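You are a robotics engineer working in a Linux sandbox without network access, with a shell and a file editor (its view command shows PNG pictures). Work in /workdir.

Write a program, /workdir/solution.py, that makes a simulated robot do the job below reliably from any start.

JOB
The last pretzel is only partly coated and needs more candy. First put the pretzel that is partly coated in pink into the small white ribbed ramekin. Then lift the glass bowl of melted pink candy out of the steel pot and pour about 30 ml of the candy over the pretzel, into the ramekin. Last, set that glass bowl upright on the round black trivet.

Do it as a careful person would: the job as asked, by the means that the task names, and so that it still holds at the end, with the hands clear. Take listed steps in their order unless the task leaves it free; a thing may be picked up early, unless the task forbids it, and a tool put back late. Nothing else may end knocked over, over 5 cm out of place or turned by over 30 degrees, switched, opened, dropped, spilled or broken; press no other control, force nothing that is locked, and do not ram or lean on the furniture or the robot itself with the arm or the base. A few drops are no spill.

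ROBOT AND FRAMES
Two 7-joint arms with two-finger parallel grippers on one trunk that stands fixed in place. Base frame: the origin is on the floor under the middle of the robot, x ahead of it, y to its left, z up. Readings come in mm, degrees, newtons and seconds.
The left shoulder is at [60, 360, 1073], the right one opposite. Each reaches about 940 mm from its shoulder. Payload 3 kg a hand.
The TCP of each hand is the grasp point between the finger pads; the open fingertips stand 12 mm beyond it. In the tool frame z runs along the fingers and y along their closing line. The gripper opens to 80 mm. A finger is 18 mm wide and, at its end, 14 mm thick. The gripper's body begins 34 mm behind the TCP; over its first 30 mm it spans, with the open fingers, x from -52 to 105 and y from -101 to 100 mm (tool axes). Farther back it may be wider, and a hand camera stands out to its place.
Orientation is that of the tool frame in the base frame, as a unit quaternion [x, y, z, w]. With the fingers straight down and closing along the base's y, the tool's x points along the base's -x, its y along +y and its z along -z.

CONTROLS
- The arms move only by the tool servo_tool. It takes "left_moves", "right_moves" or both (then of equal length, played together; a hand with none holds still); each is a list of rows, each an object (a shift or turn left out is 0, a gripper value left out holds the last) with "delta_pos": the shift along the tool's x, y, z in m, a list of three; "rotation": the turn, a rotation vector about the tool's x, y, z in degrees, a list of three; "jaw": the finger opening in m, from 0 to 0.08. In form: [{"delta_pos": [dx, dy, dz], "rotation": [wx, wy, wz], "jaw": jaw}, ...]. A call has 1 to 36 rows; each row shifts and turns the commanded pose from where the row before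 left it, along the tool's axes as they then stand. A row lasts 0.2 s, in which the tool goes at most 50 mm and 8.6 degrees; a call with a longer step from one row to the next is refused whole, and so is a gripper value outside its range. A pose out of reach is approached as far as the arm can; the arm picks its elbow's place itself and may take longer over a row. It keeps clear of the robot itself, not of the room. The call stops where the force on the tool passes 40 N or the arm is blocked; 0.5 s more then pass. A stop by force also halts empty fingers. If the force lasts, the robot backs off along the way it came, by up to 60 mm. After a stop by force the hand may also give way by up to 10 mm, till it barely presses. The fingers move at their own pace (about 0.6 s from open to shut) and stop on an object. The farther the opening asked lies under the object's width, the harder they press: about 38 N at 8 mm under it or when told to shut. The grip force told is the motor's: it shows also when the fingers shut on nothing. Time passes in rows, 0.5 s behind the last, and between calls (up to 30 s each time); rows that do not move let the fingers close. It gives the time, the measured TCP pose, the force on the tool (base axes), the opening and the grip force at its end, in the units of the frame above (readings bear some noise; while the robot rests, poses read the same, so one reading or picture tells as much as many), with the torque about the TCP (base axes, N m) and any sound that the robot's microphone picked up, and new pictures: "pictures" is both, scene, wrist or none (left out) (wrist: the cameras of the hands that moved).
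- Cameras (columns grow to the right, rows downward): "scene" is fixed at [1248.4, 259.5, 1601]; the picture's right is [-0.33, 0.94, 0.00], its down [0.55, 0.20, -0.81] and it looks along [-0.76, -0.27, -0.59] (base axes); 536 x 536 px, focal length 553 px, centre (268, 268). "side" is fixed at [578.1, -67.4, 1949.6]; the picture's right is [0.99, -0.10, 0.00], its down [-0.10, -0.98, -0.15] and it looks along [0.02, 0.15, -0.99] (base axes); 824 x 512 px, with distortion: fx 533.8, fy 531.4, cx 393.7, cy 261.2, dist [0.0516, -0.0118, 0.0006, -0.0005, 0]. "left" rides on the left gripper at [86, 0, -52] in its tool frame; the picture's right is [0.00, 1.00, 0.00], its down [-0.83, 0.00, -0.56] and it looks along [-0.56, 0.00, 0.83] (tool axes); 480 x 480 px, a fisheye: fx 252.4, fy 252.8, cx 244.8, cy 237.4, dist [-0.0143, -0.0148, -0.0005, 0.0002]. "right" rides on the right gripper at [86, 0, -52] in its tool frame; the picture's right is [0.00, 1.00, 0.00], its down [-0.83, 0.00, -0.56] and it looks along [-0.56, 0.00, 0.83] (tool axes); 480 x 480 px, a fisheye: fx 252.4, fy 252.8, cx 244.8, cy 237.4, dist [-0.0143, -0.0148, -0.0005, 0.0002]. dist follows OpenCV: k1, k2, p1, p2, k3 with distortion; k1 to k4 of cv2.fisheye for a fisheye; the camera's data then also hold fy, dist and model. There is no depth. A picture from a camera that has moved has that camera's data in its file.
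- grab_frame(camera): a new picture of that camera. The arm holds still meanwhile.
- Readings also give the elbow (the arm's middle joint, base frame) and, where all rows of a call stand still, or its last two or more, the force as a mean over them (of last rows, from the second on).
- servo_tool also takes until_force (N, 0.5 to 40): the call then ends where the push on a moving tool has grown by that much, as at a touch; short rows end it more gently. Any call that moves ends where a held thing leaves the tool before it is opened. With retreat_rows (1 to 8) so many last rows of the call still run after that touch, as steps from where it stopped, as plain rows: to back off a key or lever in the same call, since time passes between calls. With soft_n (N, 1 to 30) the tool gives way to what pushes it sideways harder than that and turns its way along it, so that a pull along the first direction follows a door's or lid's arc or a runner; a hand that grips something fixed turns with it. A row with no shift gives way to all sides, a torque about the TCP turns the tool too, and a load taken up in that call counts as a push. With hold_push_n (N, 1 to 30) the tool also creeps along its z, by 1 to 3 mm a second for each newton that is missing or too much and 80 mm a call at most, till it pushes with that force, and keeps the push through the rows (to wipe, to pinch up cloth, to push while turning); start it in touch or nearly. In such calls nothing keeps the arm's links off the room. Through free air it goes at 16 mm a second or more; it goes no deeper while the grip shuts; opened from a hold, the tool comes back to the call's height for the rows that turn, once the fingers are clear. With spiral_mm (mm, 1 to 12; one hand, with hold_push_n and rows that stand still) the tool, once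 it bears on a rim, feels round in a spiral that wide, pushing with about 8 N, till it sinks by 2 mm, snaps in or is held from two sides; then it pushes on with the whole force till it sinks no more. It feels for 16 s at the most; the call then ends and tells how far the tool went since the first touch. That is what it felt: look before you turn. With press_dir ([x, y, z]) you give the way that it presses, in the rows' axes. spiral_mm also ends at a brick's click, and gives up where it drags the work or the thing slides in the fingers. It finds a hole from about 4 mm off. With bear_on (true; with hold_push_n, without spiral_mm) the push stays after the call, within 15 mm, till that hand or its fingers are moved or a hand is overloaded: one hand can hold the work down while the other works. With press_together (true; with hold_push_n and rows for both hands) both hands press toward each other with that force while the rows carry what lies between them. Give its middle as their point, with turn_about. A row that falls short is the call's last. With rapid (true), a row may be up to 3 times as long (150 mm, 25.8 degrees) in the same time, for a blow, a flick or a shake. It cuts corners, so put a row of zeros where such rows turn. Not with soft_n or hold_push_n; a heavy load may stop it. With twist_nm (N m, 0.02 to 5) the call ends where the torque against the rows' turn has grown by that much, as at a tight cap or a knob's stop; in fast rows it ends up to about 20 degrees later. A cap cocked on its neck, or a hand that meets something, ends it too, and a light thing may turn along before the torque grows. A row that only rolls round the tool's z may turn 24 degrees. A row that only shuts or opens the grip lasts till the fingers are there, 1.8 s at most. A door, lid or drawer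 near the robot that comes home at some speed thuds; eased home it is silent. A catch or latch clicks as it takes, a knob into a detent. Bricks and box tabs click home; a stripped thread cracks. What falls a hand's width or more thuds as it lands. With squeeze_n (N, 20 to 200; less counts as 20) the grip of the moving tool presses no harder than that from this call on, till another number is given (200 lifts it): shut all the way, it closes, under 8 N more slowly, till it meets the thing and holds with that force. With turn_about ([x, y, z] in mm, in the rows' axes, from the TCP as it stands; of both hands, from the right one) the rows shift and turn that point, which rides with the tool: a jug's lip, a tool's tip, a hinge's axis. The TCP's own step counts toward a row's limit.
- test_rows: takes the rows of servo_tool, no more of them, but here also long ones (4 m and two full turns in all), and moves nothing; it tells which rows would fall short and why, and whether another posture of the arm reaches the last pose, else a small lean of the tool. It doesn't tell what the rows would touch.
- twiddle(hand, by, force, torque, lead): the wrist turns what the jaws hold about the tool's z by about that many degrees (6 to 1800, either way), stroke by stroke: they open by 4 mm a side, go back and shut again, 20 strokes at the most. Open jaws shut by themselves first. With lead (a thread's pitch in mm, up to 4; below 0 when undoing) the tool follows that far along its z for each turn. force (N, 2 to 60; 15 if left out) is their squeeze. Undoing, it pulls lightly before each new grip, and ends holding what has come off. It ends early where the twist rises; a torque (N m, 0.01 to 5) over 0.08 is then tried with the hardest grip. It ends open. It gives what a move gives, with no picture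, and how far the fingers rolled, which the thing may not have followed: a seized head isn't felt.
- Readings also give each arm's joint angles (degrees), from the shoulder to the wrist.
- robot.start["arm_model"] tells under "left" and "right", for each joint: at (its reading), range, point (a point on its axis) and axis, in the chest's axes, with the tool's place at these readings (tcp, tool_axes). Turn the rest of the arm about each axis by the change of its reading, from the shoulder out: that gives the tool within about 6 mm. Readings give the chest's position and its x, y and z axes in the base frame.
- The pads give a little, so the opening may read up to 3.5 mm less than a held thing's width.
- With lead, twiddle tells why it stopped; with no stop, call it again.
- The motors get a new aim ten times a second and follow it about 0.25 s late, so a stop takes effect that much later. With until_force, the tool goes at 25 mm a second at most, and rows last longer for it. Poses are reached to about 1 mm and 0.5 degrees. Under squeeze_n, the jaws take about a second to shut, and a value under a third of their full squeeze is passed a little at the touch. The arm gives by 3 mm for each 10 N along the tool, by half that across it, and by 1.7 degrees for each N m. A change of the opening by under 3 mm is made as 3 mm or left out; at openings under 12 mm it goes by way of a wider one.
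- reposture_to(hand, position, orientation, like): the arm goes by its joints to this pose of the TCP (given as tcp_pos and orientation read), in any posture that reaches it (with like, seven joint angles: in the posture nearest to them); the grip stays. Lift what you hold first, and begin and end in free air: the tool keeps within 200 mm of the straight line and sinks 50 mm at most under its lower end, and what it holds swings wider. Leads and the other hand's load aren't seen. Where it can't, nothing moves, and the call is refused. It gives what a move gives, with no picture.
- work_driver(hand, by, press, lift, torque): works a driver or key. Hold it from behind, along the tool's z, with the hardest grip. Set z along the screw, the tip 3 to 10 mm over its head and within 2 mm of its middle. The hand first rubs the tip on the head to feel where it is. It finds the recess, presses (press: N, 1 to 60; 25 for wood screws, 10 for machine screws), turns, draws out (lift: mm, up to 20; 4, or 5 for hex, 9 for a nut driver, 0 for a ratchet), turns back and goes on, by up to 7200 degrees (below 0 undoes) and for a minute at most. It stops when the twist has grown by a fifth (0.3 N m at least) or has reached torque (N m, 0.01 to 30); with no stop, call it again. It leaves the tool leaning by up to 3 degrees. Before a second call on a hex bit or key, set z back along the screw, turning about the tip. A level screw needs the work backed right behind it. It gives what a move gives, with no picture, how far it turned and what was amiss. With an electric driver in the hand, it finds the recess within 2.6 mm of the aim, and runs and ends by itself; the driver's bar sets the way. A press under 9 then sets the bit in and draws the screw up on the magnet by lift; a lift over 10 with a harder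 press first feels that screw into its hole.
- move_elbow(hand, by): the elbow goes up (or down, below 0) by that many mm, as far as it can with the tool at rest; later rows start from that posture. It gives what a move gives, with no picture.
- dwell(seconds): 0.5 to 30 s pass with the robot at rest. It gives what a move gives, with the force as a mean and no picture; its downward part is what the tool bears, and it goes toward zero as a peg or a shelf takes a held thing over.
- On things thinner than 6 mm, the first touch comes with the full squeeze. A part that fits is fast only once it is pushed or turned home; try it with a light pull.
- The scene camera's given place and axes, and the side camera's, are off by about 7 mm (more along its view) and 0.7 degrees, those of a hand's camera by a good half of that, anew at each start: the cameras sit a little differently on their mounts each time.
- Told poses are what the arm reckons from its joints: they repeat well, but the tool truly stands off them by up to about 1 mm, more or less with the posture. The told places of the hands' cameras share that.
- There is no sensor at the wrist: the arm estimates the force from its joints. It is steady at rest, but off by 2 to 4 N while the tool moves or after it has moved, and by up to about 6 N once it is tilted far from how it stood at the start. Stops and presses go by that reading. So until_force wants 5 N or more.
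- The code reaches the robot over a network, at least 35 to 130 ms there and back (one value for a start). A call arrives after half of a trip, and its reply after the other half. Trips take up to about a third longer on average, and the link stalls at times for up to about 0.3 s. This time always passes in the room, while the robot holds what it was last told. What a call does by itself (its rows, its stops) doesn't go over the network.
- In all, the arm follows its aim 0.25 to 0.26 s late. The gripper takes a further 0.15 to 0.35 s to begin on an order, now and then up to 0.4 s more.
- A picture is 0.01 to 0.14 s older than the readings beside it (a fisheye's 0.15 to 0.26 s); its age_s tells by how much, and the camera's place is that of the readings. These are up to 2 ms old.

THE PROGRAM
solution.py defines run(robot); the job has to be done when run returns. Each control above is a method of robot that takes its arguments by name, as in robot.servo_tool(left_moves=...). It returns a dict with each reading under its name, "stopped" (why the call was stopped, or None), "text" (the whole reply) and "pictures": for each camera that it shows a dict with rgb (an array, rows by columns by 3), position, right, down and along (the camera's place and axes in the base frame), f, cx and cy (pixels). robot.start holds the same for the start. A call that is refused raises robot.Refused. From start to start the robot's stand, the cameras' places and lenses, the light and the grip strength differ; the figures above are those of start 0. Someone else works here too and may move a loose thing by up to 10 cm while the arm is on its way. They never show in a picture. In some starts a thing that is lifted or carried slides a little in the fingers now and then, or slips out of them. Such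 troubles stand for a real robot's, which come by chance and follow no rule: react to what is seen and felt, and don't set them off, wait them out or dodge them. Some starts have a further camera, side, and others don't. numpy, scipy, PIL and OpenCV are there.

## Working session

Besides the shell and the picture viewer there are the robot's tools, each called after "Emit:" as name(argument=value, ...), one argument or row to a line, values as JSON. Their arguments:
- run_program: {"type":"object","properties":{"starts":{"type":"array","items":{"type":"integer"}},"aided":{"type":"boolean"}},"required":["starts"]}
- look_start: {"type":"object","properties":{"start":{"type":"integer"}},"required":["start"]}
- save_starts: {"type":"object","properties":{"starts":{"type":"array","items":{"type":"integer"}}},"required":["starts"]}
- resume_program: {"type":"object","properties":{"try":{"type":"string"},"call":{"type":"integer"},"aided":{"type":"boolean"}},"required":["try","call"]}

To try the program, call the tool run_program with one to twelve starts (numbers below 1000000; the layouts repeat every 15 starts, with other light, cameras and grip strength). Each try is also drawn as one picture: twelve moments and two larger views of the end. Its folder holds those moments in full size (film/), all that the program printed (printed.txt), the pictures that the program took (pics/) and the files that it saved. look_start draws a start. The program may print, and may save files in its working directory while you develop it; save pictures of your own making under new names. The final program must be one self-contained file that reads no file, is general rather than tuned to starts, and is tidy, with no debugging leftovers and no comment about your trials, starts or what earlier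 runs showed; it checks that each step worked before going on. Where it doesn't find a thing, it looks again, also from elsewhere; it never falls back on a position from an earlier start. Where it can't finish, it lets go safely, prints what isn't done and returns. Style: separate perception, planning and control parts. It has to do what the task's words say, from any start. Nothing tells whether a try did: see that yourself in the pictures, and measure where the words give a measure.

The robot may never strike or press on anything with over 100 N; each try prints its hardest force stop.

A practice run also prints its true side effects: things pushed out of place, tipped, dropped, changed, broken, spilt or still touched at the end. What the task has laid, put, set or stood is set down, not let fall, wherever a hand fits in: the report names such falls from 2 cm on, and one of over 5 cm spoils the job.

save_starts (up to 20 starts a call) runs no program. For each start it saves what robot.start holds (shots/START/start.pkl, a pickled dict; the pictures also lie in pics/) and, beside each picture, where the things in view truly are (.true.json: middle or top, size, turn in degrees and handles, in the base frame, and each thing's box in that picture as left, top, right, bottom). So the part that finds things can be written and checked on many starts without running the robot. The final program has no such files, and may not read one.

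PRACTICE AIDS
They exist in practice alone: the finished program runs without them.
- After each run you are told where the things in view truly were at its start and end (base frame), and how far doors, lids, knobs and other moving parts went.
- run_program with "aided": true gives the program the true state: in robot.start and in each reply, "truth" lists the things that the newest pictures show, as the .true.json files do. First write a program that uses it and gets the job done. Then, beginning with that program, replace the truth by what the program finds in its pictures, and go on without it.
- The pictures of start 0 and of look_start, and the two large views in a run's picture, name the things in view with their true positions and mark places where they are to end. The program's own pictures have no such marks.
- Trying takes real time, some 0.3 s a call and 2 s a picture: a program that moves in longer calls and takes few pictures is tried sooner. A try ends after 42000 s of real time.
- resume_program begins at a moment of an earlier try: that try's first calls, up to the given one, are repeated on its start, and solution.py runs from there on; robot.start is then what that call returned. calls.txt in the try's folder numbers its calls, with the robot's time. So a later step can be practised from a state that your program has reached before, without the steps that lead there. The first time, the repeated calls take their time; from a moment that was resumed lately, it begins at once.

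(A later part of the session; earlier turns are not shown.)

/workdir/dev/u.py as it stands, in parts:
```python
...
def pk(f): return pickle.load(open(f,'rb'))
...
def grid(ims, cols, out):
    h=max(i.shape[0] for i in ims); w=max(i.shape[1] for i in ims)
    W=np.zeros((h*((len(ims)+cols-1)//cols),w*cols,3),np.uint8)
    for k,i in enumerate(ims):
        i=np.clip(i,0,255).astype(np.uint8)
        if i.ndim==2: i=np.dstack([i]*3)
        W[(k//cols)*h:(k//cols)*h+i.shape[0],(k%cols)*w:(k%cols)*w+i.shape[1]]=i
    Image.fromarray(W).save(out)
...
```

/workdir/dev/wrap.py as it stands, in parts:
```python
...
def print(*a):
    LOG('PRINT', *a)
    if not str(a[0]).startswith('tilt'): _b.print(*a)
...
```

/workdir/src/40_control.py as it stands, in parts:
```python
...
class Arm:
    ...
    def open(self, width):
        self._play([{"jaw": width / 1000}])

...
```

```bash
cd /workdir && cat src/50_job.py dev/wrap.py dev/u.py dev/build.sh dev/lg.sh
```

```text
# ======================================================================================
# The job
# ======================================================================================

TARGET_ML = 30.0
ATTEMPTS = 4


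class Job:
    """The left hand handles the bowl; the right one handles the pretzel and then watches the pour."""

    def __init__(self, robot):
        state = dict(robot.start)
        self.left, self.right = Arm(robot, "left", state), Arm(robot, "right", state)
        self.first_pictures = state["pictures"]
        self.counter = None
        self.pretzel = self.ramekin = self.trivet = self.candy = self.pot = None  # where each was last seen
        self.fill = None  # height of the candy over the bowl's foot
        self.grip_azimuth = None
        self.hold = None  # the bowl's pose in the left tool's frame, while it is held

    # ---- looking -------------------------------------------------------------------

    def survey(self):
        """Calibrates both hand cameras on the counter and notes roughly where everything is."""
        views, heights = {}, []
        for arm in (self.right, self.left):
            pictures = [self.first_pictures[arm.side]]
            for pose in survey_poses(arm.side):
                arm.move(pose)
                arm.look()
                pictures.append(arm.state["pictures"][arm.side])
            middle = arm.pose.pos + [60, 0, 0]
            rough = find_counter([Camera(p, None, arm.gap) for p in pictures], middle)
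            arm.mount, height, agreeing = calibrate(pictures, arm.gap, middle, rough)
            if agreeing < 60:
                raise Mishap(f"the {arm.side} camera does not make out the counter")
            heights.append(height)
            views[arm] = Camera(pictures[-1], arm.mount, arm.gap), middle
        self.counter = float(np.mean(heights))
        camera, middle = views[self.right]
        self.trivet = self.locate(self.right, "trivet", self.see_trivet, middle, camera)
        self.ramekin = self.locate(self.right, "ramekin", self.see_ramekin, middle, camera)
        self.pretzel = self.locate(self.right, "pretzel", self.see_pretzel, middle, camera)
        camera, middle = views[self.left]
        self.candy = self.locate(self.left, "bowl of candy", self.see_candy, middle, camera)

    def see_trivet(self, camera, near, reach):
        return find_trivet(camera, near, reach, self.counter)

    def see_ramekin(self, camera, near, reach):
        return find_ramekin(camera, near, reach, self.counter)

    def see_candy(self, camera, near, reach):
        return find_candy(camera, near, reach, self.counter + BOWL_RIM_IN_POT - BOWL_HEIGHT)

    def see_pretzel(self, camera, near, reach):
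        """The pretzel, at the height of what it lies on."""
        for support, place, radius in ((TRIVET_TOP, self.trivet, TRIVET_RADIUS - 5),
                                       (RAMEKIN_TOP - RAMEKIN_DEPTH, self.ramekin, RAMEKIN_MOUTH), (0, near, np.inf)):
            pretzel = find_pretzel(camera, near, reach, self.counter + support + PRETZEL_THICKNESS / 2)
            if pretzel and level_distance(pretzel.pos, place) < radius:
                return pretzel
        return None

    def locate(self, arm, name, see, near, camera=None):
        """Finds a thing in the picture given, or else from above its last place and from around that."""
        found = see(camera, near, 280) if camera else None
        level = self.counter + (110 if arm is self.left else 30)
        for spot in search_spots(at(near, level)):
            if found is not None:
                break
            view = view_from_above(arm.side, spot, 215)
            arm.rise_to(view.pos[2] - 30)
            arm.move(view)
            found = see(arm.look(), spot, 180)
        if found is None:
            raise Mishap(f"the {name} is not to be seen")
        return found

    # ---- the pretzel ---------------------------------------------------------------

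    def put_pretzel_into_ramekin(self):
        for _ in range(ATTEMPTS):
            try:
                self.pick_pretzel()
                self.lower_pretzel()
            except Mishap as mishap:
                print(f"Trying the pretzel again: {mishap}.")
                self.let_go_of_pretzel()
            self.ramekin = self.locate(self.right, "ramekin", self.see_ramekin, self.ramekin)
            self.pretzel = self.locate(self.right, "pretzel", self.see_pretzel, self.ramekin, self.right.glance())
            if level_distance(self.pretzel.pos, self.ramekin) < RAMEKIN_FLOOR - 10:
                return
        raise Mishap("the pretzel could not be put into the ramekin")

    def pick_pretzel(self):
        arm = self.right
        arm.open(58)
        for _ in range(ATTEMPTS):
            aim = self.pretzel
            hover = hand_down(aim.pos + 60 * UP, pretzel_yaw(aim))
            arm.move(hover, within=4)
            camera = arm.look()
            trivet = self.see_trivet(camera, self.trivet, 130)
            self.trivet = self.trivet if trivet is None else trivet
            self.pretzel = self.locate(arm, "pretzel", self.see_pretzel, aim.pos, camera)
            if level_distance(self.pretzel.pos, aim.pos) < 8 and arm.pose.distance(hover) < 5:
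                break
        else:
            raise Mishap("the pretzel does not stay in one place")

        under = self.pretzel.pos + (FINGER_TIP - PRETZEL_THICKNESS / 2) * UP  # TCP with the fingertips on its support
        yaw = pretzel_yaw(self.pretzel)
        arm.move(hand_down(under + 14 * UP, yaw), step=15, within=3)
        seen = find_pretzel(arm.look(), under, 25, self.pretzel.pos[2])
        if seen is None or level_distance(seen.pos, under) > 8:
            raise Mishap("the pretzel is no longer between the fingers")
        arm.feel_toward(hand_down(under - 7 * UP, yaw), force=5, step=1.5)
        if arm.pose.pos[2] > under[2] + 6:
            raise Mishap("the fingers met something beside the pretzel")
        arm.move(hand_down(at(under, arm.pose.pos[2] + 3.5), yaw))
        arm.shut(20)
        if not 20 < arm.gap < 50:
            raise Mishap("the fingers missed the pretzel")

    def lower_pretzel(self):
        arm = self.right
        axes = hand_down(arm.pose.pos, pretzel_yaw(self.pretzel)).axes
        carry = self.ramekin[2] + 52
        arm.rise_to(carry, step=20)
        for _ in range(ATTEMPTS):
            aim = self.ramekin
            arm.move(Pose(at(aim, carry), axes), step=30, within=4)
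            camera = arm.look()
            if arm.gap < 15:
                raise Mishap("the pretzel slipped out")
            self.ramekin = self.locate(arm, "ramekin", self.see_ramekin, aim, camera)
            if level_distance(self.ramekin, aim) < 8 and abs(arm.pose.pos[2] - carry) < 5:
                break
        else:
            raise Mishap("the ramekin does not stay in one place")

        held = find_pretzel(camera, arm.pose.pos, 25, arm.pose.pos[2] - 9)
        overhang = np.clip((held.pos - arm.pose.pos) @ axes[:, 0], -4, 4) if held else 0.0
        mouth = Pose(self.ramekin - overhang * axes[:, 0], axes)
        arm.move(mouth.shifted(24 * UP), step=15, within=3)
        arm.feel_toward(mouth.shifted(-11 * UP), step=4)
        if arm.pose.pos[2] > mouth.pos[2] - 4:
            raise Mishap("the pretzel caught on the ramekin")
        arm.open(arm.gap + 5)
        arm.move(mouth.shifted(60 * UP), step=12)

    def let_go_of_pretzel(self):
        """Lays a pretzel that is still held back where it came from, and raises the open hand."""
        arm = self.right
        if arm.gap > 15 and arm.state["right_gripper_force"] > 8:
            back = Pose(self.pretzel.pos + 9 * UP, arm.pose.axes)
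            arm.rise_to(self.ramekin[2] + 45)
            arm.move(Pose(at(back.pos, arm.pose.pos[2]), back.axes))
            arm.feel_toward(back, step=5)
            arm.open(arm.gap + 10)
        arm.rise_to(self.ramekin[2] + 60)
        arm.open(58)

    # ---- the bowl ------------------------------------------------------------------

    def lift_bowl(self):
        arm = self.left
        self.right.move(view_from_above("right", self.trivet, 240))
        for attempt in range(ATTEMPTS):
            try:
                self.grip_bowl(attempt)
                arm.move(level_bowl(self.over_pot(12), self.grip_azimuth, self.hold), step=4, spin=1.5)
                self.check_hold()
                arm.move(level_bowl(self.over_pot(88), self.grip_azimuth, self.hold), step=12)
                self.check_hold()
                return
            except Mishap as mishap:
                print(f"Trying the bowl again: {mishap}.")
                self.leave_bowl_in_pot()
        raise Mishap("the bowl could not be lifted")

    def over_pot(self, height):
        """Middle of the bowl's rim when it is lifted that far."""
        return at(self.candy, self.counter + BOWL_RIM_IN_POT + height)

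    def grip_bowl(self, attempt):
        arm = self.left
        arm.open(80)
        for _ in range(ATTEMPTS):
            aim = self.candy
            self.candy = self.locate(arm, "bowl of candy", self.see_candy, aim)
            if level_distance(self.candy, aim) < 15:
                break
        pot = find_pot(arm.glance(), self.candy, self.counter)
        self.pot = at(self.candy if pot is None else pot, self.counter + POT_TOP)
        rim = self.over_pot(0)
        self.fill = self.candy[2] - (rim[2] - BOWL_HEIGHT)
        azimuths = rim_grips(rim, self.pot)
        if not azimuths:
            raise Mishap("the bowl is out of reach")
        self.grip_azimuth = azimuths[attempt // 2 % len(azimuths)]
        grip = rim_grip(rim, self.grip_azimuth)
        arm.move(grip.shifted(50 * UP), within=4)
        arm.open(18)
        seen = self.see_candy(arm.look(), rim, 120)
        if seen is not None and level_distance(seen, rim) > 8:
            self.candy = seen
            raise Mishap("the bowl has moved")
        arm.move(grip.shifted(20 * UP), step=15, within=3)
        arm.feel_toward(grip.shifted(-24 * UP))
        if arm.pose.pos[2] > rim[2] - 10:
            raise Mishap("the fingers did not get down over the rim")
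        arm.move(Pose(at(grip.pos, arm.pose.pos[2] + 0.5), grip.axes))
        arm.shut(200)
        self.hold = usual_hold(arm.pose, rim, self.grip_azimuth)
        if not 1 < arm.gap < 8:
            raise Mishap("the fingers are not on the bowl's wall")

    def check_hold(self):
        self.left.look()
        if self.left.gap < 1.5:
            self.hold = None
            raise Mishap("the bowl slipped out")

    def leave_bowl_in_pot(self):
        arm = self.left
        if self.hold is not None:
            arm.feel_toward(level_bowl(self.over_pot(-6), self.grip_azimuth, self.hold), step=4)
            self.hold = None
        arm.open(18)
        arm.rise_to(self.over_pot(50)[2], step=15)

    def pour(self):
        left, right = self.left, self.right
        right.open(0)
        plan = plan_pour(left.pose, self.hold, self.ramekin, self.pot)
        if plan is None:
            raise Mishap("there is no pose from which to pour into the ramekin")
        pour, way = plan
        watch = pour.watch(self.ramekin)
        right.move(watch.shifted(60 * UP))
        right.move(watch)
        camera = right.look()
        self.ramekin = self.locate(right, "ramekin", self.see_ramekin, self.ramekin, camera)
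        rim, _ = fit_ring([camera], self.ramekin, RAMEKIN_RIM, free_height=5, free_radius=0.01)
        empty = measure_mound(camera, rim)
        for pose in way:
            left.move(pose, step=22, spin=5, within=5)
        self.check_hold()
        right.glance()

        target = self.ramekin.copy()
        tilt = onset_tilt(self.fill) - 7
        left.follow([pour.tool(target, t, self.hold) for t in np.linspace(16, tilt, 20)])
        self.check_hold()
        poured = []
        while tilt < 70:
            mound = measure_mound(right.glance(), rim)
            poured.append(max(mound.ml - empty.ml, 0) if mound else 0.0)
            ml = float(np.median(poured[-3:]))
            if mound:
                print(f"tilt {tilt:.1f} ml {mound.ml:.1f} {np.round(mound.middle, 1)}")
            if ml > TARGET_ML - 7:
                break
            before = pour.tool(target, tilt, self.hold)
            if mound and ml > 3:
                target -= np.clip(0.15 * mound.middle, -1, 1)
            tilt += 0.5 if ml < 1 else 0.22
            left.follow([pour.tool(target, tilt, self.hold)], before)
        left.follow([pour.tool(target, t, self.hold) for t in np.linspace(tilt - 3, tilt - 12, 4)])
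        right.glance()
        left.follow([pour.tool(target, t, self.hold) for t in np.linspace(tilt - 13, 10, 16)])
        mound = measure_mound(right.look(), rim)
        print(f"end ml {mound.ml:.1f} {np.round(mound.middle, 1)}")
        self.check_hold()

    def set_bowl_on_trivet(self):
        left, right = self.left, self.right
        right.rise_to(right.pose.pos[2] + 60)
        self.trivet = self.locate(right, "trivet", self.see_trivet, self.trivet)
        eye = self.trivet + 230 * heading(255.0) + 260 * UP
        right.move(view_pose(eye, self.trivet, -UP, above=-10))
        stand = plan_set_down(self.trivet, self.hold)
        if stand is None:
            raise Mishap("the trivet is out of reach")
        left.rise_to(stand.pos[2] + 62, step=15)
        left.move(stand.shifted(62 * UP), step=22, spin=4)
        self.check_hold()
        right.glance()
        left.move(stand.shifted(14 * UP), step=10, within=4)
        left.feel_toward(stand.shifted(-14 * UP), step=1.5)
        left.look()
        left.open(20)
        self.hold = None
        left.rise_to(left.pose.pos[2] + 60, step=12)
        left.move(view_from_above("left", self.trivet, 240))
        seen = find_candy(left.look(), self.trivet, 120, self.trivet[2])
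        print("candy seen", seen)


def run(robot):
    job = Job(robot)
    steps = [("finding the things", job.survey),
             ("putting the pretzel into the ramekin", job.put_pretzel_into_ramekin),
             ("lifting the bowl out of the pot", job.lift_bowl),
             ("pouring the candy", job.pour),
             ("setting the bowl on the trivet", job.set_bowl_on_trivet)]
    for index, (name, step) in enumerate(steps):
        try:
            step()
        except (Mishap, robot.Refused) as mishap:
            print(f"Stopped, because {mishap}. Not done: {'; '.join(name for name, _ in steps[index:])}.")
            return
    print("Done.")


# ---------------- development wrapper (not part of the final program) ----------------
import pickle as _pk, builtins as _b, sys as _sys, traceback as _tb
_log = open('log.txt', 'w')
def LOG(*a):
    _log.write(' '.join(str(x) for x in a) + '\n'); _log.flush()
def print(*a):
    LOG('PRINT', *a)
    if not str(a[0]).startswith('tilt'): _b.print(*a)
_count = [0]; _job = [None]
class _Spy:
    def __init__(s, robot): s.r = robot; s.start = robot.start; s.Refused = robot.Refused; s.n = 0; s.last = dict(robot.start)
    def __getattr__(s, name):
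        f = getattr(s.r, name)
        def call(**kw):
            r = f(**kw); s.n += 1; s.last.update(r)
            who = [fr.name for fr in _tb.extract_stack()[:-1] if fr.name not in ('_play', 'follow', 'call')][-2:]
            sides = [h for h in ('left', 'right') if h + '_moves' in kw]
            for h in sides:
                p = Pose(np.array(r[h + '_tcp_pos']), Rotation.from_quat(r[h + '_orientation']).as_matrix())
                yaw, lean = _yaw_and_lean(h, p.axes)
                LOG(s.n, '/'.join(who), h[0], len(kw[h + '_moves']), 't%.1f' % r['time_s'], p.pos.tolist(), 'yaw %.1f' % yaw, np.round(lean[:2], 1).tolist(), 'F', r[h + '_wrist_force'], 'gap', r[h + '_finger_gap'], r[h + '_gripper_force'], 'spare %.0f' % spare_reach(h, p), r['stopped'] or '')
            for c, p in r.get('pictures', {}).items():
                j = _job[0]
                extra = dict(truth=r.get('truth'), t=s.last['time_s'], who=who, gap=s.last[c + '_finger_gap'], mount=getattr(j, c).mount if j else None, counter=j.counter,
                             left=(s.last['left_tcp_pos'], s.last['left_orientation']), hold=None if j.hold is None else (j.hold.pos, j.hold.axes), ramekin=j.ramekin)
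                _pk.dump(dict(p, **extra), open('k_%03d_%s.pkl' % (s.n, c), 'wb'))
                T = {t['name']: t for t in r.get('truth') or []}
                LOG(s.n, '/'.join(who), 'PIC', c, *['%s %s y%s t%s' % (n[:5], T[n]['centre'], T[n]['yaw'], T[n]['tilt']) for n in ('pink dipped pretzel', 'ramekin', 'glass dipping bowl', 'trivet') if n in T])
            return r
        return call
_init = Job.__init__
def _init2(self, robot):
    _init(self, robot); _job[0] = self
Job.__init__ = _init2
def WEIGH(job):
    R = job.right; Q = DOWN
    job.left.move(hand_down([480, 250, 1230], -170))
    k = job.locate(R, 'ramekin', job.see_ramekin, job.ramekin)
    for el, az in ((88, 200), (58, 263), (45, 200)):
        c = k - 15 * UP
        R.move(view_pose(c + 185 * (np.cos(np.radians(el)) * heading(az) + np.sin(np.radians(el)) * UP), c, heading(az) - UP)); R.look()
    R.rise_to(1060)
    scale = np.array([job.candy[0] - 5, -565])
    g = np.array([k[0], k[1] - 42, 953.])
    R.move(Pose(g + [0, 0, 110], Q)); R.open(22); R.move(Pose(g + [0, 0, 30], Q)); R.move(Pose(g, Q), step=8)
    R.shut(200); R.move(Pose(g + [0, 0, 70], Q), step=15)
    h = np.array([scale[0] + 15, scale[1] - 42, 953. + 19])
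    R.move(Pose(g + [100, -100, 110], Q), step=25); R.move(Pose(h + [60, 0, 90], Q), step=25); R.move(Pose(h + [0, 0, 30], Q), step=25); R.move(Pose(h, Q), step=8); R.open(22); R.move(Pose(h + [0, 0, 60], Q))
    c = np.array([scale[0] - 60, scale[1], 933.])
    R.move(view_pose(c + [-60, 0, 150], c, heading(0.), 10)); cam = R.look()
    from PIL import Image
    Image.fromarray(cam.rgb).save('scale.png')
_run = run
def run(robot):
    spy = _Spy(robot)
    try:
        _run(spy)
        j = _job[0]; LOG('JOB', j.counter, j.left.mount, j.right.mount, j.fill, j.candy, j.ramekin, j.trivet)
        if DEV.get('weigh'): WEIGH(j)
    except Exception:
        _b.print(_tb.format_exc()[-900:])
import pickle, json, glob, time, sys
from PIL import Image
for f in sorted(glob.glob('/workdir/src/[0-3]*.py')): exec(open(f).read())
def pk(f): return pickle.load(open(f,'rb'))
def png(f):
    d=json.load(open(f[:-4]+'.json')); d['rgb']=np.array(Image.open(f).convert('RGB')); return d
def tr(p): return {t['name']:t for t in p['truth']}
def circ(c,r,n=200): return np.array(c,float)+r*heading(np.linspace(0,360,n))
def draw(cam, curves, sc=3, crop=None):
    im=cv2.resize(cam.rgb,None,fx=sc,fy=sc,interpolation=cv2.INTER_CUBIC)
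    for pts,col in curves:
        for p in (cam.project(pts)+0.5)*sc-0.5: cv2.circle(im,(int(round(p[0])),int(round(p[1]))),1,col,-1)
    if crop: im=im[max(0,crop[1])*sc:crop[3]*sc,max(0,crop[0])*sc:crop[2]*sc]
    return im
def grid(ims, cols, out):
    h=max(i.shape[0] for i in ims); w=max(i.shape[1] for i in ims)
    W=np.zeros((h*((len(ims)+cols-1)//cols),w*cols,3),np.uint8)
    for k,i in enumerate(ims):
        i=np.clip(i,0,255).astype(np.uint8)
        if i.ndim==2: i=np.dstack([i]*3)
        W[(k//cols)*h:(k//cols)*h+i.shape[0],(k%cols)*w:(k%cols)*w+i.shape[1]]=i
    Image.fromarray(W).save(out)
np.set_printoptions(precision=2,suppress=True,linewidth=160)
COLS=[(220,0,0),(0,150,0),(0,0,230),(200,130,0),(150,0,180),(0,160,170),(90,90,90),(240,100,160)]
def plot(series, title='', size=(380,230), dots=False, lim=None):
    im=np.full((size[1],size[0],3),255,np.uint8)
    xs=np.concatenate([np.asarray(s[0],float) for s in series]); ys=np.concatenate([np.asarray(s[1],float) for s in series])
    x0,x1,y0,y1=lim or (np.nanmin(xs),np.nanmax(xs),np.nanmin(ys),np.nanmax(ys)+1e-9)
    f=lambda x,y:(int(40+(x-x0)/(x1-x0)*(size[0]-50)),int(size[1]-20-(y-y0)/(y1-y0)*(size[1]-40)))
    def ticks(a,b):
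        st=10**np.floor(np.log10((b-a)/4)); st*=[m for m in (1,2,5,10) if (b-a)/(st*m)<9][0]
        return np.arange(np.ceil(a/st)*st,b,st)
    for x in ticks(x0,x1): cv2.line(im,f(x,y0),f(x,y1),(220,220,220)); cv2.putText(im,'%g'%round(x,4),(f(x,y0)[0]-8,size[1]-5),0,0.35,(0,0,0))
    for y in ticks(y0,y1): cv2.line(im,f(x0,y),f(x1,y),(220,220,220)); cv2.putText(im,'%g'%round(y,4),(2,f(x0,y)[1]+4),0,0.35,(0,0,0))
    for k,(x,y) in enumerate(series):
        P=[f(a,b) for a,b in zip(x,y) if np.isfinite(a+b)]
        if dots: [cv2.circle(im,p,2,COLS[k%8],-1) for p in P]
        else: cv2.polylines(im,[np.array(P,np.int32)],False,COLS[k%8],1,cv2.LINE_AA)
    cv2.putText(im,title,(45,13),0,0.45,(0,0,0)); return im
def cam_of(f):
    p=pk(f); return Camera(p,p['mount'],p['gap']),p
def left_of(p): return Pose(np.array(p['left'][0],float),Rotation.from_quat(p['left'][1]).as_matrix())
#!/bin/bash
# usage: build.sh [extra python]   (no argument: the final program)
cd /workdir; cat src/[0-9]*.py > solution.py
if [ $# -gt 0 ]; then cat dev/wrap.py >> solution.py; echo "DEV = {}" >> solution.py; echo -e "$1" >> solution.py; fi
python3 -m py_compile solution.py && wc -l solution.py
#!/bin/bash
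# usage: lg.sh run_dir from_pattern [to_pattern]
sed -n "/$2/,/${3:-ZZZZ}/p" runs/$1/log.txt | grep -v "look [lr] 2" | sed 's/, /,/g; s/\.0\b//g; s/stopped in row/STOP/; s/ hand): the force.*//' | cut -c1-${W:-170}
```

View /workdir/start0/pics/000_scene.png

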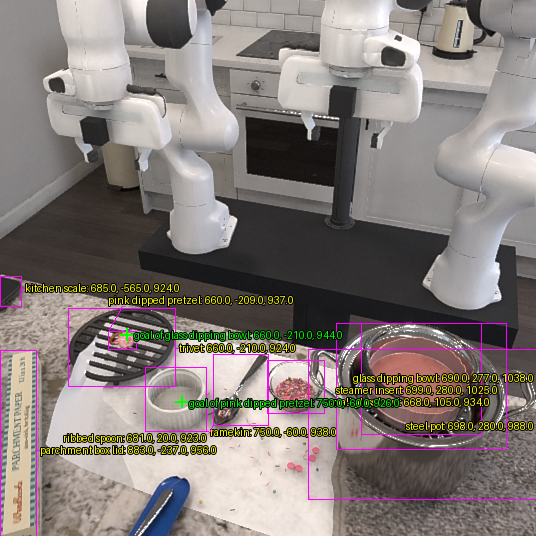

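```bash
cd /workdir && W=190 dev/lg.sh 013_start20 "servo\|survey" | head -120
```

```text
1 survey/move r 5 t1.7 [540,-210,1179.9] yaw 0 [0,20] F [0.2,1.2,0.3] gap 80 0.1 spare 111 
2 survey/look PIC right pink  [610,-209,937] y-90 t0 ramek [700,-60,938] y-90 t0 glass [640,277,1038] y-90 t0 trive [610,-210,924] y-90 t0
3 survey/move r 16 t6.5 [620.4,-210.1,1160] yaw 89.8 [0.1,0.1] F [-0.6,0.5,0.5] gap 80 0 spare 126 
4 survey/look PIC right pink  [610,-209,937] y-90 t0 ramek [700,-60,938] y-90 t0 glass [640,277,1038] y-90 t0 trive [610,-210,924] y-90 t0
5 survey/move r 20 t12 [590,-210.3,1140] yaw 175.1 [0,55.3] F [-1.4,1.2,0.3] gap 80 0.1 spare 341 
6 survey/look PIC right pink  [610,-209,937] y-90 t0 ramek [700,-60,938] y-90 t0 glass [640,277,1038] y-90 t0 trive [610,-210,924] y-90 t0
7 survey/move r 6 t14.8 [620.1,-209.5,1170.1] yaw 174.8 [-0.2,24.8] F [-0.7,0.5,-1] gap 80 0 spare 213 
8 survey/look PIC right pink  [610,-209,937] y-90 t0 ramek [700,-60,938] y-90 t0 glass [640,277,1038] y-90 t0 trive [610,-210,924] y-90 t0
9 survey/move l 5 t22.3 [539.7,250.3,1220.5] yaw -0.2 [-0.2,20] F [0,-1.6,0.4] gap 80 0.1 spare 94 
10 survey/look PIC left pink  [610,-209,937] y-90 t0 ramek [700,-60,938] y-90 t0 glass [640,277,1038] y-90 t0 trive [610,-210,924] y-90 t0
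11 survey/move l 16 t27.1 [620.3,250,1199.9] yaw -89.7 [0.2,0.3] F [-0.9,-1.5,-0.9] gap 80 0.1 spare 113 
12 survey/look PIC left pink  [610,-209,937] y-90 t0 ramek [700,-60,938] y-90 t0 glass [640,277,1038] y-90 t0 trive [610,-210,924] y-90 t0
13 survey/move l 20 t32.6 [589.8,250.6,1180.2] yaw -175.1 [0.2,54.6] F [2.4,-2.3,-1.4] gap 80 0.1 spare 337 
14 survey/look PIC left pink  [610,-209,937] y-90 t0 ramek [700,-60,938] y-90 t0 glass [640,277,1038] y-90 t0 trive [610,-210,924] y-90 t0
15 survey/move l 6 t35.4 [620.7,249.3,1210.8] yaw -175.1 [0.3,25.3] F [1.2,0,0] gap 80 0 spare 201 
16 survey/look PIC left pink  [610,-209,937] y-90 t0 ramek [700,-60,938] y-90 t0 glass [640,277,1038] y-90 t0 trive [610,-210,924] y-90 t0
17 pick_pretzel/open r 1 t43.5 [620.2,-210,1170.3] yaw 174.8 [-0.2,24.8] F [-0.8,1.3,0] gap 58 0 spare 213 
18 pick_pretzel/move r 16 t47.2 [610.5,-206.5,996] yaw 90 [-0.2,-0] F [0.2,1.3,-0.2] gap 58 0.1 spare 200 
19 pick_pretzel/look PIC right pink  [610,-209,937] y-90 t0 ramek [700,-60,938] y-90 t0 glass [640,277,1038] y-90 t0 trive [610,-210,924] y-90 t0
20 pick_pretzel/move r 5 t49.9 [609.7,-206.6,956.4] yaw 90.6 [0.2,-0.2] F [0.9,1.2,0.5] gap 58 0 spare 208 
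21 pick_pretzel/look PIC right pink  [610,-209,937] y-90 t0 ramek [700,-60,938] y-90 t0 glass [640,277,1038] y-90 t0 trive [610,-210,924] y-90 t0
22 pick_pretzel/feel_toward r 16 t53.8 [609.5,-207,945.5] yaw 90.6 [0.1,-0.1] F [-0.1,0.9,1] gap 58 0 spare 211 STOP 11 (right
23 pick_pretzel/move r 2 t54.7 [609.7,-207.2,948.9] yaw 90 [0.1,-0.1] F [1,0.8,0.2] gap 58 0 spare 210 
24 pick_pretzel/shut r 1 t56.9 [609.7,-207.2,948.9] yaw 90 [0.1,-0.1] F [0.9,0.6,0.3] gap 29.6 18.4 spare 210 
25 rise_to/move r 6 t58.7 [609.3,-207.1,1010.5] yaw 90 [0.1,-0.1] F [0.5,1.2,-1.1] gap 29.6 18.3 spare 196 
26 lower_pretzel/move r 8 t60.8 [701,-55.7,1008.8] yaw 90.3 [0.1,0.2] F [0.4,-0.3,0.1] gap 29.6 17.9 spare 62 
27 lower_pretzel/look PIC right pink  [701,-57,998] y-88 t0 ramek [700,-60,938] y-90 t0 glass [640,277,1038] y-90 t0 trive [610,-210,924] y-90 t0
28 lower_pretzel/move r 4 t63.3 [698.8,-54.7,984.1] yaw 90.3 [0,0.2] F [0,0,0.9] gap 29.6 18.1 spare 69 
29 lower_pretzel/feel_toward r 11 t66.1 [700.3,-54.6,948.4] yaw 90.3 [0,0.2] F [-0.1,0.4,0.3] gap 29.6 18.9 spare 73 
30 lower_pretzel/open r 1 t67.7 [700.4,-54.6,948.2] yaw 90.3 [0,0.2] F [0.7,0,0.7] gap 34.6 0.1 spare 73 
31 lower_pretzel/move r 8 t69.9 [699.4,-55.2,1019.6] yaw 90.3 [0.2,-0.3] F [-0.4,1.5,-1.2] gap 34.6 0.1 spare 61 
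32 rise_to/move r 2 t70.9 [699.9,-55.3,1045.6] yaw 90.3 [0.3,-0.3] F [0.4,2.3,-0.5] gap 34.6 0.1 spare 53 
33 locate/move r 17 t74.8 [642.3,-58.4,1075.7] yaw 180.2 [-0.2,24.8] F [-0.7,2.3,-1] gap 34.6 0.2 spare 178 
34 locate/look PIC right pink  [701,-55,928] y-88 t0 ramek [701,-59,938] y-91 t0 glass [640,277,1038] y-90 t0 trive [610,-210,924] y-90 t0
35 put_pretzel_into_ramekin/glance PIC right pink  [701,-55,928] y-88 t0 ramek [701,-59,938] y-91 t0 glass [640,277,1038] y-90 t0 trive [610,-210,924] y-90 t0
36 lift_bowl/move r 6 t77.9 [553.9,-209.6,1089.2] yaw 180.2 [0,24.4] F [-0.6,1.4,-0.1] gap 34.6 0 spare 307 
37 grip_bowl/open l 1 t78.6 [620.8,249.8,1210.7] yaw -174.9 [0.3,25.4] F [1.3,-0.6,0.5] gap 80 0 spare 202 
38 locate/move l 4 t80 [588.9,279.7,1155.9] yaw -180.2 [0.1,24.2] F [0.7,-1.4,0.8] gap 80 0 spare 261 
39 locate/look PIC left pink  [701,-55,928] y-88 t0 ramek [701,-59,938] y-91 t0 glass [640,277,1038] y-90 t0 trive [610,-210,924] y-90 t0
40 grip_bowl/glance PIC left pink  [701,-55,928] y-88 t0 ramek [701,-59,938] y-91 t0 glass [640,277,1038] y-90 t0 trive [610,-210,924] y-90 t0
41 grip_bowl/move l 8 t83.5 [663.3,341,1124.3] yaw -199.6 [-0,0.1] F [-0.6,-0.9,1.2] gap 80 0.1 spare 124 
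42 grip_bowl/open l 1 t84.8 [663.4,340.8,1124.3] yaw -199.6 [-0,0.1] F [-0.9,-1,0.9] gap 18.1 0.2 spare 124 
43 grip_bowl/look PIC left pink  [701,-55,928] y-88 t0 ramek [701,-59,938] y-91 t0 glass [640,277,1038] y-90 t0 trive [610,-210,924] y-90 t0
44 grip_bowl/move l 4 t87.3 [663.6,341.2,1094.3] yaw -200.1 [-0,0.1] F [-0.7,-1,0.5] gap 18.1 0.1 spare 136 
45 grip_bowl/feel_toward l 20 t91.9 [663.2,340.8,1052.7] yaw -200.2 [-0.3,-0.3] F [1.2,-1.9,2.1] gap 17.8 0.1 spare 151 
46 grip_bowl/move l 2 t92.8 [663.4,340.8,1052.3] yaw -200.1 [0,0] F [-1.7,-2.1,0.8] gap 17.6 0.1 spare 152 
47 grip_bowl/shut l 1 t94.2 [663.3,340.9,1052.5] yaw -200.1 [0.9,0] F [-0.1,0,0.9] gap 6.3 33 spare 151 
48 lift_bowl/move l 6 t97 [664.1,340.7,1064.9] yaw -199.9 [5.7,0.1] F [-0.1,-0.4,-7.4] gap 5.5 32.7 spare 140 
49 check_hold/look PIC left pink  [701,-55,928] y-88 t0 ramek [701,-59,938] y-91 t0 glass [641,277,1052] y-89 t1 trive [610,-210,924] y-90 t0
50 lift_bowl/move l 9 t101.1 [663.3,341.2,1139.4] yaw -200.4 [6.3,-0.1] F [0,-1.1,-7.2] gap 5.5 33.1 spare 108 
51 check_hold/look PIC left pink  [701,-55,928] y-88 t0 ramek [701,-59,938] y-91 t0 glass [640,277,1127] y-90 t1 trive [610,-210,924] y-90 t0
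52 _dry/open r 1 t104.3 [553.7,-209.4,1089.7] yaw 180.2 [0.2,24.2] F [-0.5,2,0.1] gap 0 10 spare 306 
53 _dry/move r 36 t109.7 [643.2,-180.3,1071.3] yaw 21.2 [0.1,43.3] F [1.7,-1.2,0.5] gap 0 10 spare -19 
54 _dry/move r 4 t110.6 [640.8,-176.1,1070.3] yaw 15.2 [1.4,43.9] F [2,-0.5,-0.1] gap 0 9.8 spare -20 
55 _dry/move r 17 t111.7 [641.4,-176.6,1066.4] yaw 10.5 [1.7,44.5] F [1.3,-1.6,-0.8] gap 0 9.5 spare -19 
56 _dry/look PIC right pink  [701,-55,928] y-88 t0 ramek [701,-59,938] y-91 t0 glass [640,278,1127] y-90 t1 trive [610,-210,924] y-90 t0
57 _dry/move l 20 t118 [675.8,46.5,1140.7] yaw -114.8 [6.7,-0.2] F [-0.8,-1.5,-6.9] gap 5.7 33.9 spare 64 
58 _dry/move l 7 t120 [676.5,52.4,1040.4] yaw -116.2 [6,15.2] F [1.4,-1.2,-7.4] gap 5.7 32.7 spare 96 
59 check_hold/look PIC left pink  [701,-55,928] y-88 t0 ramek [701,-59,938] y-91 t0 glass [739,26,1028] y-6 t15 trive [610,-210,924] y-90 t0
60 _dry/glance PIC right pink  [701,-55,928] y-88 t0 ramek [701,-59,938] y-91 t0 glass [739,26,1028] y-6 t15 trive [610,-210,924] y-90 t0
61 <lambda>/_dry l 14 t124.4 [676.4,49.5,1047.4] yaw -116.7 [6,29.9] F [1,0,-8.2] gap 5.7 32.6 spare 92 
62 check_hold/look PIC left pink  [701,-55,928] y-88 t0 ramek [701,-59,938] y-91 t0 glass [741,26,1036] y-8 t30 trive [610,-210,924] y-90 t0
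63 _dry/glance PIC right pink  [701,-55,928] y-88 t0 ramek [701,-59,938] y-91 t0 glass [741,26,1036] y-8 t30 trive [610,-210,924] y-90 t0
64 <lambda>/_dry l 14 t128.9 [677.4,51.6,1037.5] yaw -115.7 [6.1,10.3] F [1.2,-1.9,-6.7] gap 5.7 32.5 spare 96 
65 check_hold/look PIC left pink  [701,-55,928] y-88 t0 ramek [701,-59,938] y-91 t0 glass [739,24,1024] y-5 t10 trive [610,-210,924] y-90 t0
66 rise_to/move r 4 t130.7 [640.9,-175.8,1069.3] yaw 10.5 [1.3,44.4] F [2.4,0.4,-0.2] gap 0 10.5 spare -19 
67 locate/move r 26 t133.9 [617.2,-185.1,1071.8] yaw 54.1 [0.9,39.1] F [0.8,0.3,-0.5] gap 0 10.1 spare 46 
68 locate/look PIC right pink  [701,-55,928] y-88 t0 ramek [701,-59,938] y-91 t0 glass [739,25,1024] y-5 t10 trive [610,-210,924] y-90 t0
69 set_bowl_on_trivet/move r 28 t141.1 [562.4,-387.6,1101] yaw -104.8 [-0.2,85.9] F [4.6,0.1,-0.5] gap 0 10.1 spare 279 
70 rise_to/move l 2 t142.1 [677.5,51.7,1044.7] yaw -115.7 [6.1,10.4] F [1.2,-0.5,-6.9] gap 5.7 33 spare 95 
71 set_bowl_on_trivet/move l 13 t145.3 [561.4,-160.4,1045.1] yaw -136 [6.4,0.1] F [-0.5,-0.9,-8.3] gap 5.7 33.3 spare 65 
72 check_hold/look PIC left pink  [701,-55,928] y-88 t0 ramek [701,-59,938] y-91 t0 glass [609,-210,1033] y-26 t1 trive [610,-210,924] y-90 t0
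73 set_bowl_on_trivet/glance PIC right pink  [701,-55,928] y-88 t0 ramek [701,-59,938] y-91 t0 glass [609,-210,1033] y-26 t1 trive [610,-210,924] y-90 t0
74 set_bowl_on_trivet/move l 7 t148.4 [562.2,-161,996.6] yaw -136.1 [6.5,0.1] F [-0.5,-0.3,-5.8] gap 5.7 33.4 spare 76 
75 set_bowl_on_trivet/feel_toward l 21 t151.7 [561.9,-160.3,983.9] yaw -136.1 [6.6,0.1] F [-1.1,-1,-4.4] gap 5.7 33 spare 79 STOP 14 (left
76 set_bowl_on_trivet/look PIC left pink  [701,-55,928] y-88 t0 ramek [701,-59,938] y-91 t0 glass [609,-209,971] y-26 t1 trive [610,-210,924] y-90 t0
77 set_bowl_on_trivet/open l 1 t153.8 [562.6,-161.2,984] yaw -136.6 [6.6,0.1] F [-0.3,-0.4,0.1] gap 19.5 0 spare 78 
78 rise_to/move l 7 t156.6 [562.7,-161,1043] yaw -136.6 [6.6,0.1] F [-0.4,-1,0.6] gap 19.5 0 spare 65 
79 set_bowl_on_trivet/move l 11 t159.3 [552.4,-209,1087.7] yaw -179.9 [0,24.1] F [0.3,-0.6,-0.4] gap 19.5 0 spare 59 
80 set_bowl_on_trivet/look PIC left pink  [701,-55,928] y-88 t0 ramek [701,-59,938] y-91 t0 glass [609,-211,970] y-26 t0 trive [610,-210,924] y-90 t0
PRINT candy seen [ 605.98820693 -218.7448515   975.26081515]
PRINT Done.
JOB 913.5765969280375 [-1.97866869 -0.73659513  1.78305357  0.0425391  -0.41890464  0.09165623] [ 1.4992336  -2.08460305 -4.09414568 -0.22515685 -0.18678153  0.1359259 ] 25.65639557806753 [ 
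```

```bash
cd /workdir && nproc && cat > /tmp/a.py <<'E'
exec(open('/workdir/dev/u.py').read())
fs=['runs/013_start20/k_043_left.pkl','runs/013_start20/k_049_left.pkl','runs/013_start20/k_051_left.pkl','runs/013_start20/k_059_left.pkl','runs/013_start20/k_062_left.pkl','runs/013_start20/k_072_left.pkl']
grid([pk(f)['rgb'] for f in fs],3,'v/a.png')
E
python3 /tmp/a.py; ls runs/008_start1 | head -20; ls runs/009_start1 | head; ls runs/008_start1/pics | wc -l
```

```text
2
calls.txt
film
film.png
k_g7_left.pkl
k_h44a_right.pkl
k_h44b_right.pkl
k_h46a_right.pkl
k_h46b_right.pkl
k_h47a_right.pkl
k_h47b_right.pkl
k_h48a_right.pkl
k_h48b_right.pkl
k_h49a_right.pkl
k_h49b_right.pkl
k_h50a_right.pkl
k_h50b_right.pkl
k_h51a_right.pkl
k_h51b_right.pkl
log.txt
pics
calls.txt
film
film.png
k_i0_right.pkl
k_i1_right.pkl
k_i2_right.pkl
k_i3_right.pkl
k_i4_right.pkl
k_j0_right.pkl
k_j1_right.pkl
32
```

View /workdir/v/a.png

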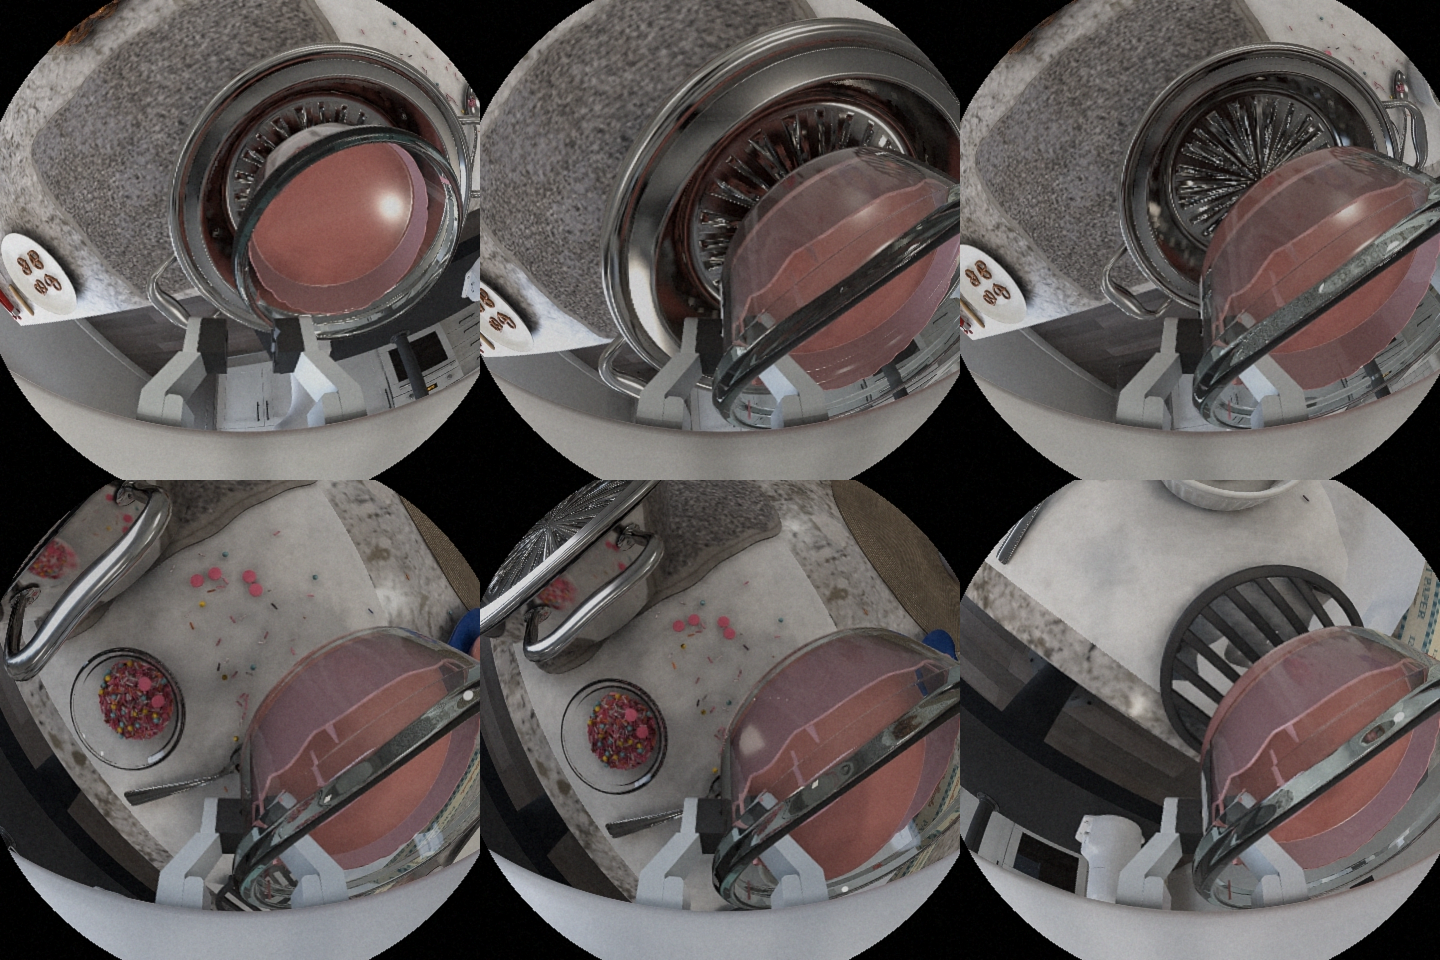

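```bash
cd /workdir && cat dev/e8.py; cut -c1-150 runs/008_start1/log.txt | head -50; cat runs/008_start1/printed.txt | head -20
```

```text
def run(robot):
    st = dict(robot.start)
    L, R = Arm(robot, 'left', st), Arm(robot, 'right', st)
    k = np.array([651, -59, 938.])
    Q = rz(240) @ DOWN
    C = Q.T @ np.array([592 - 531.9, 277 - 311., 1076 - 1060.1])
    sag = rot([1, 0, 0], 7); S = sag @ Q.T; C = sag @ C
    d = hz(240)
    def pose(tilt, lip):
        B = rot(np.cross(UP, d), tilt)
        centre = lip - B @ (66 * d)
        Rt = B @ S.T
        return centre - Rt @ C, Rt
    lip = np.array([k[0], k[1], 1040.]) - 10 * d
    L.go(*pose(35, lip), step=5, turn=3); r = snap(R, 'i0'); r = snap(R, 'i1')
    lip[2] = 1052
    L.go(*pose(2, lip), step=5, turn=4); r = snap(R, 'i2'); show(r, 'glass dipping bowl')
    robot.dwell(seconds=3); r = snap(R, 'i3')
    robot.dwell(seconds=6); r = snap(R, 'i4')
    L.go(L.pos + [0, 0, 30]); L.go(L.pos + [0, 60, 0], step=20)
    c = np.array([k[0], k[1], 935.])
    for i, (el, az, dist) in enumerate([(80, 262, 170), (45, 262, 190), (45, 200, 190)]):
        e = np.radians(el)
        R.go(*view_pose(c + dist * (np.cos(e) * hz(az) + np.sin(e) * UP), c, down=hz(az) * np.sin(e) - UP * np.cos(e), above=8)); r = snap(R, 'j%d' % i)
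    R.go(R.pos + [0, -50, 60])
    weigh(R, k, [585, -565])
left go [ 623.2   31.8 1066. ] -> [ 623.5   31.6 1066.7] rot err 0.36 F [0.8, -1.9, -7.7] T [0.39, 0.53, 0.06] gap 7.3 25.0 J [45.4, 19.3, -4.9, 98.9,
   TRUTH {'name': 'glass dipping bowl', 'centre': [684.0, 3.0, 1044.0], 'yaw': -94.0, 'tilt': 42, 'foot_top_z': [950.0, 1137.0]}
left go [ 622.6   30.7 1068. ] -> [ 622.6   30.5 1067.9] rot err 0.36 F [1.5, -0.2, -7.2] T [0.3, 0.68, 0.03] gap 7.3 24.9 J [46.0, 19.7, -4.9, 98.6, 
   TRUTH {'name': 'glass dipping bowl', 'centre': [683.0, 2.0, 1045.0], 'yaw': -94.0, 'tilt': 44, 'foot_top_z': [951.0, 1139.0]}
left go [ 622.3   30.1 1069. ] -> [ 623.1   29.8 1068.8] rot err 0.48 F [1.8, -1.7, -6.3] T [0.28, 0.72, 0.24] gap 7.3 24.8 J [48.9, 20.4, -7.9, 97.7,
   TRUTH {'name': 'glass dipping bowl', 'centre': [684.0, 2.0, 1046.0], 'yaw': -93.0, 'tilt': 45, 'foot_top_z': [951.0, 1140.0]}
left go [ 622.    29.6 1070. ] -> [ 621.4   30.2 1069.4] rot err 0.34 F [1.2, -1.2, -7.8] T [0.38, 0.6, 0.16] gap 7.3 24.8 J [49.3, 20.1, -7.9, 98.5, 
   TRUTH {'name': 'glass dipping bowl', 'centre': [683.0, 2.0, 1047.0], 'yaw': -93.0, 'tilt': 46, 'foot_top_z': [951.0, 1143.0]}
left go [ 621.7   29.  1070.9] -> [ 621.7   28.9 1072.5] rot err 0.28 F [1.1, -1.6, -7.1] T [0.33, 0.72, 0.11] gap 7.3 25.5 J [49.5, 20.3, -7.9, 97.9,
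   TRUTH {'name': 'glass dipping bowl', 'centre': [683.0, 2.0, 1049.0], 'yaw': -93.0, 'tilt': 47, 'foot_top_z': [953.0, 1145.0]}
left go [ 621.3   28.4 1071.9] -> [ 621.1   28.4 1071.7] rot err 0.04 F [1.4, -1.1, -4.9] T [0.21, 0.67, 0.02] gap 7.3 25.3 J [50.0, 20.7, -8.0, 97.8,
   TRUTH {'name': 'glass dipping bowl', 'centre': [683.0, 1.0, 1049.0], 'yaw': -92.0, 'tilt': 48, 'foot_top_z': [952.0, 1146.0]}
left go [ 621.    27.8 1072.8] -> [ 621.4   27.4 1072.7] rot err 0.12 F [0.6, -1.1, -6.2] T [0.28, 0.7, 0.08] gap 7.3 24.9 J [50.3, 21.1, -8.1, 97.4, 
   TRUTH {'name': 'glass dipping bowl', 'centre': [683.0, 1.0, 1051.0], 'yaw': -92.0, 'tilt': 49, 'foot_top_z': [953.0, 1148.0]}
```

```bash
cd /workdir && cat > /tmp/a.py <<'E'
exec(open('/workdir/dev/u.py').read())
ims=[]
for n in '47b 48a 48b 49a 49b 50a 50b 51a 51b'.split():
    p=pk('runs/008_start1/k_h%s_right.pkl'%n); im=p['rgb'][10:290,130:370].copy(); cv2.putText(im,n,(5,270),0,0.6,(255,255,0),2); ims.append(im)
print(p.keys())
p=pk('runs/009_start1/k_i0_right.pkl'); ims.append(p['rgb'][10:290,130:370])
grid(ims,5,'v/a.png')
E
python3 /tmp/a.py
```

```text
dict_keys(['position', 'right', 'down', 'along', 'f', 'cx', 'cy', 'fy', 'dist', 'model', 'age_s', 'rgb', 'truth'])
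```

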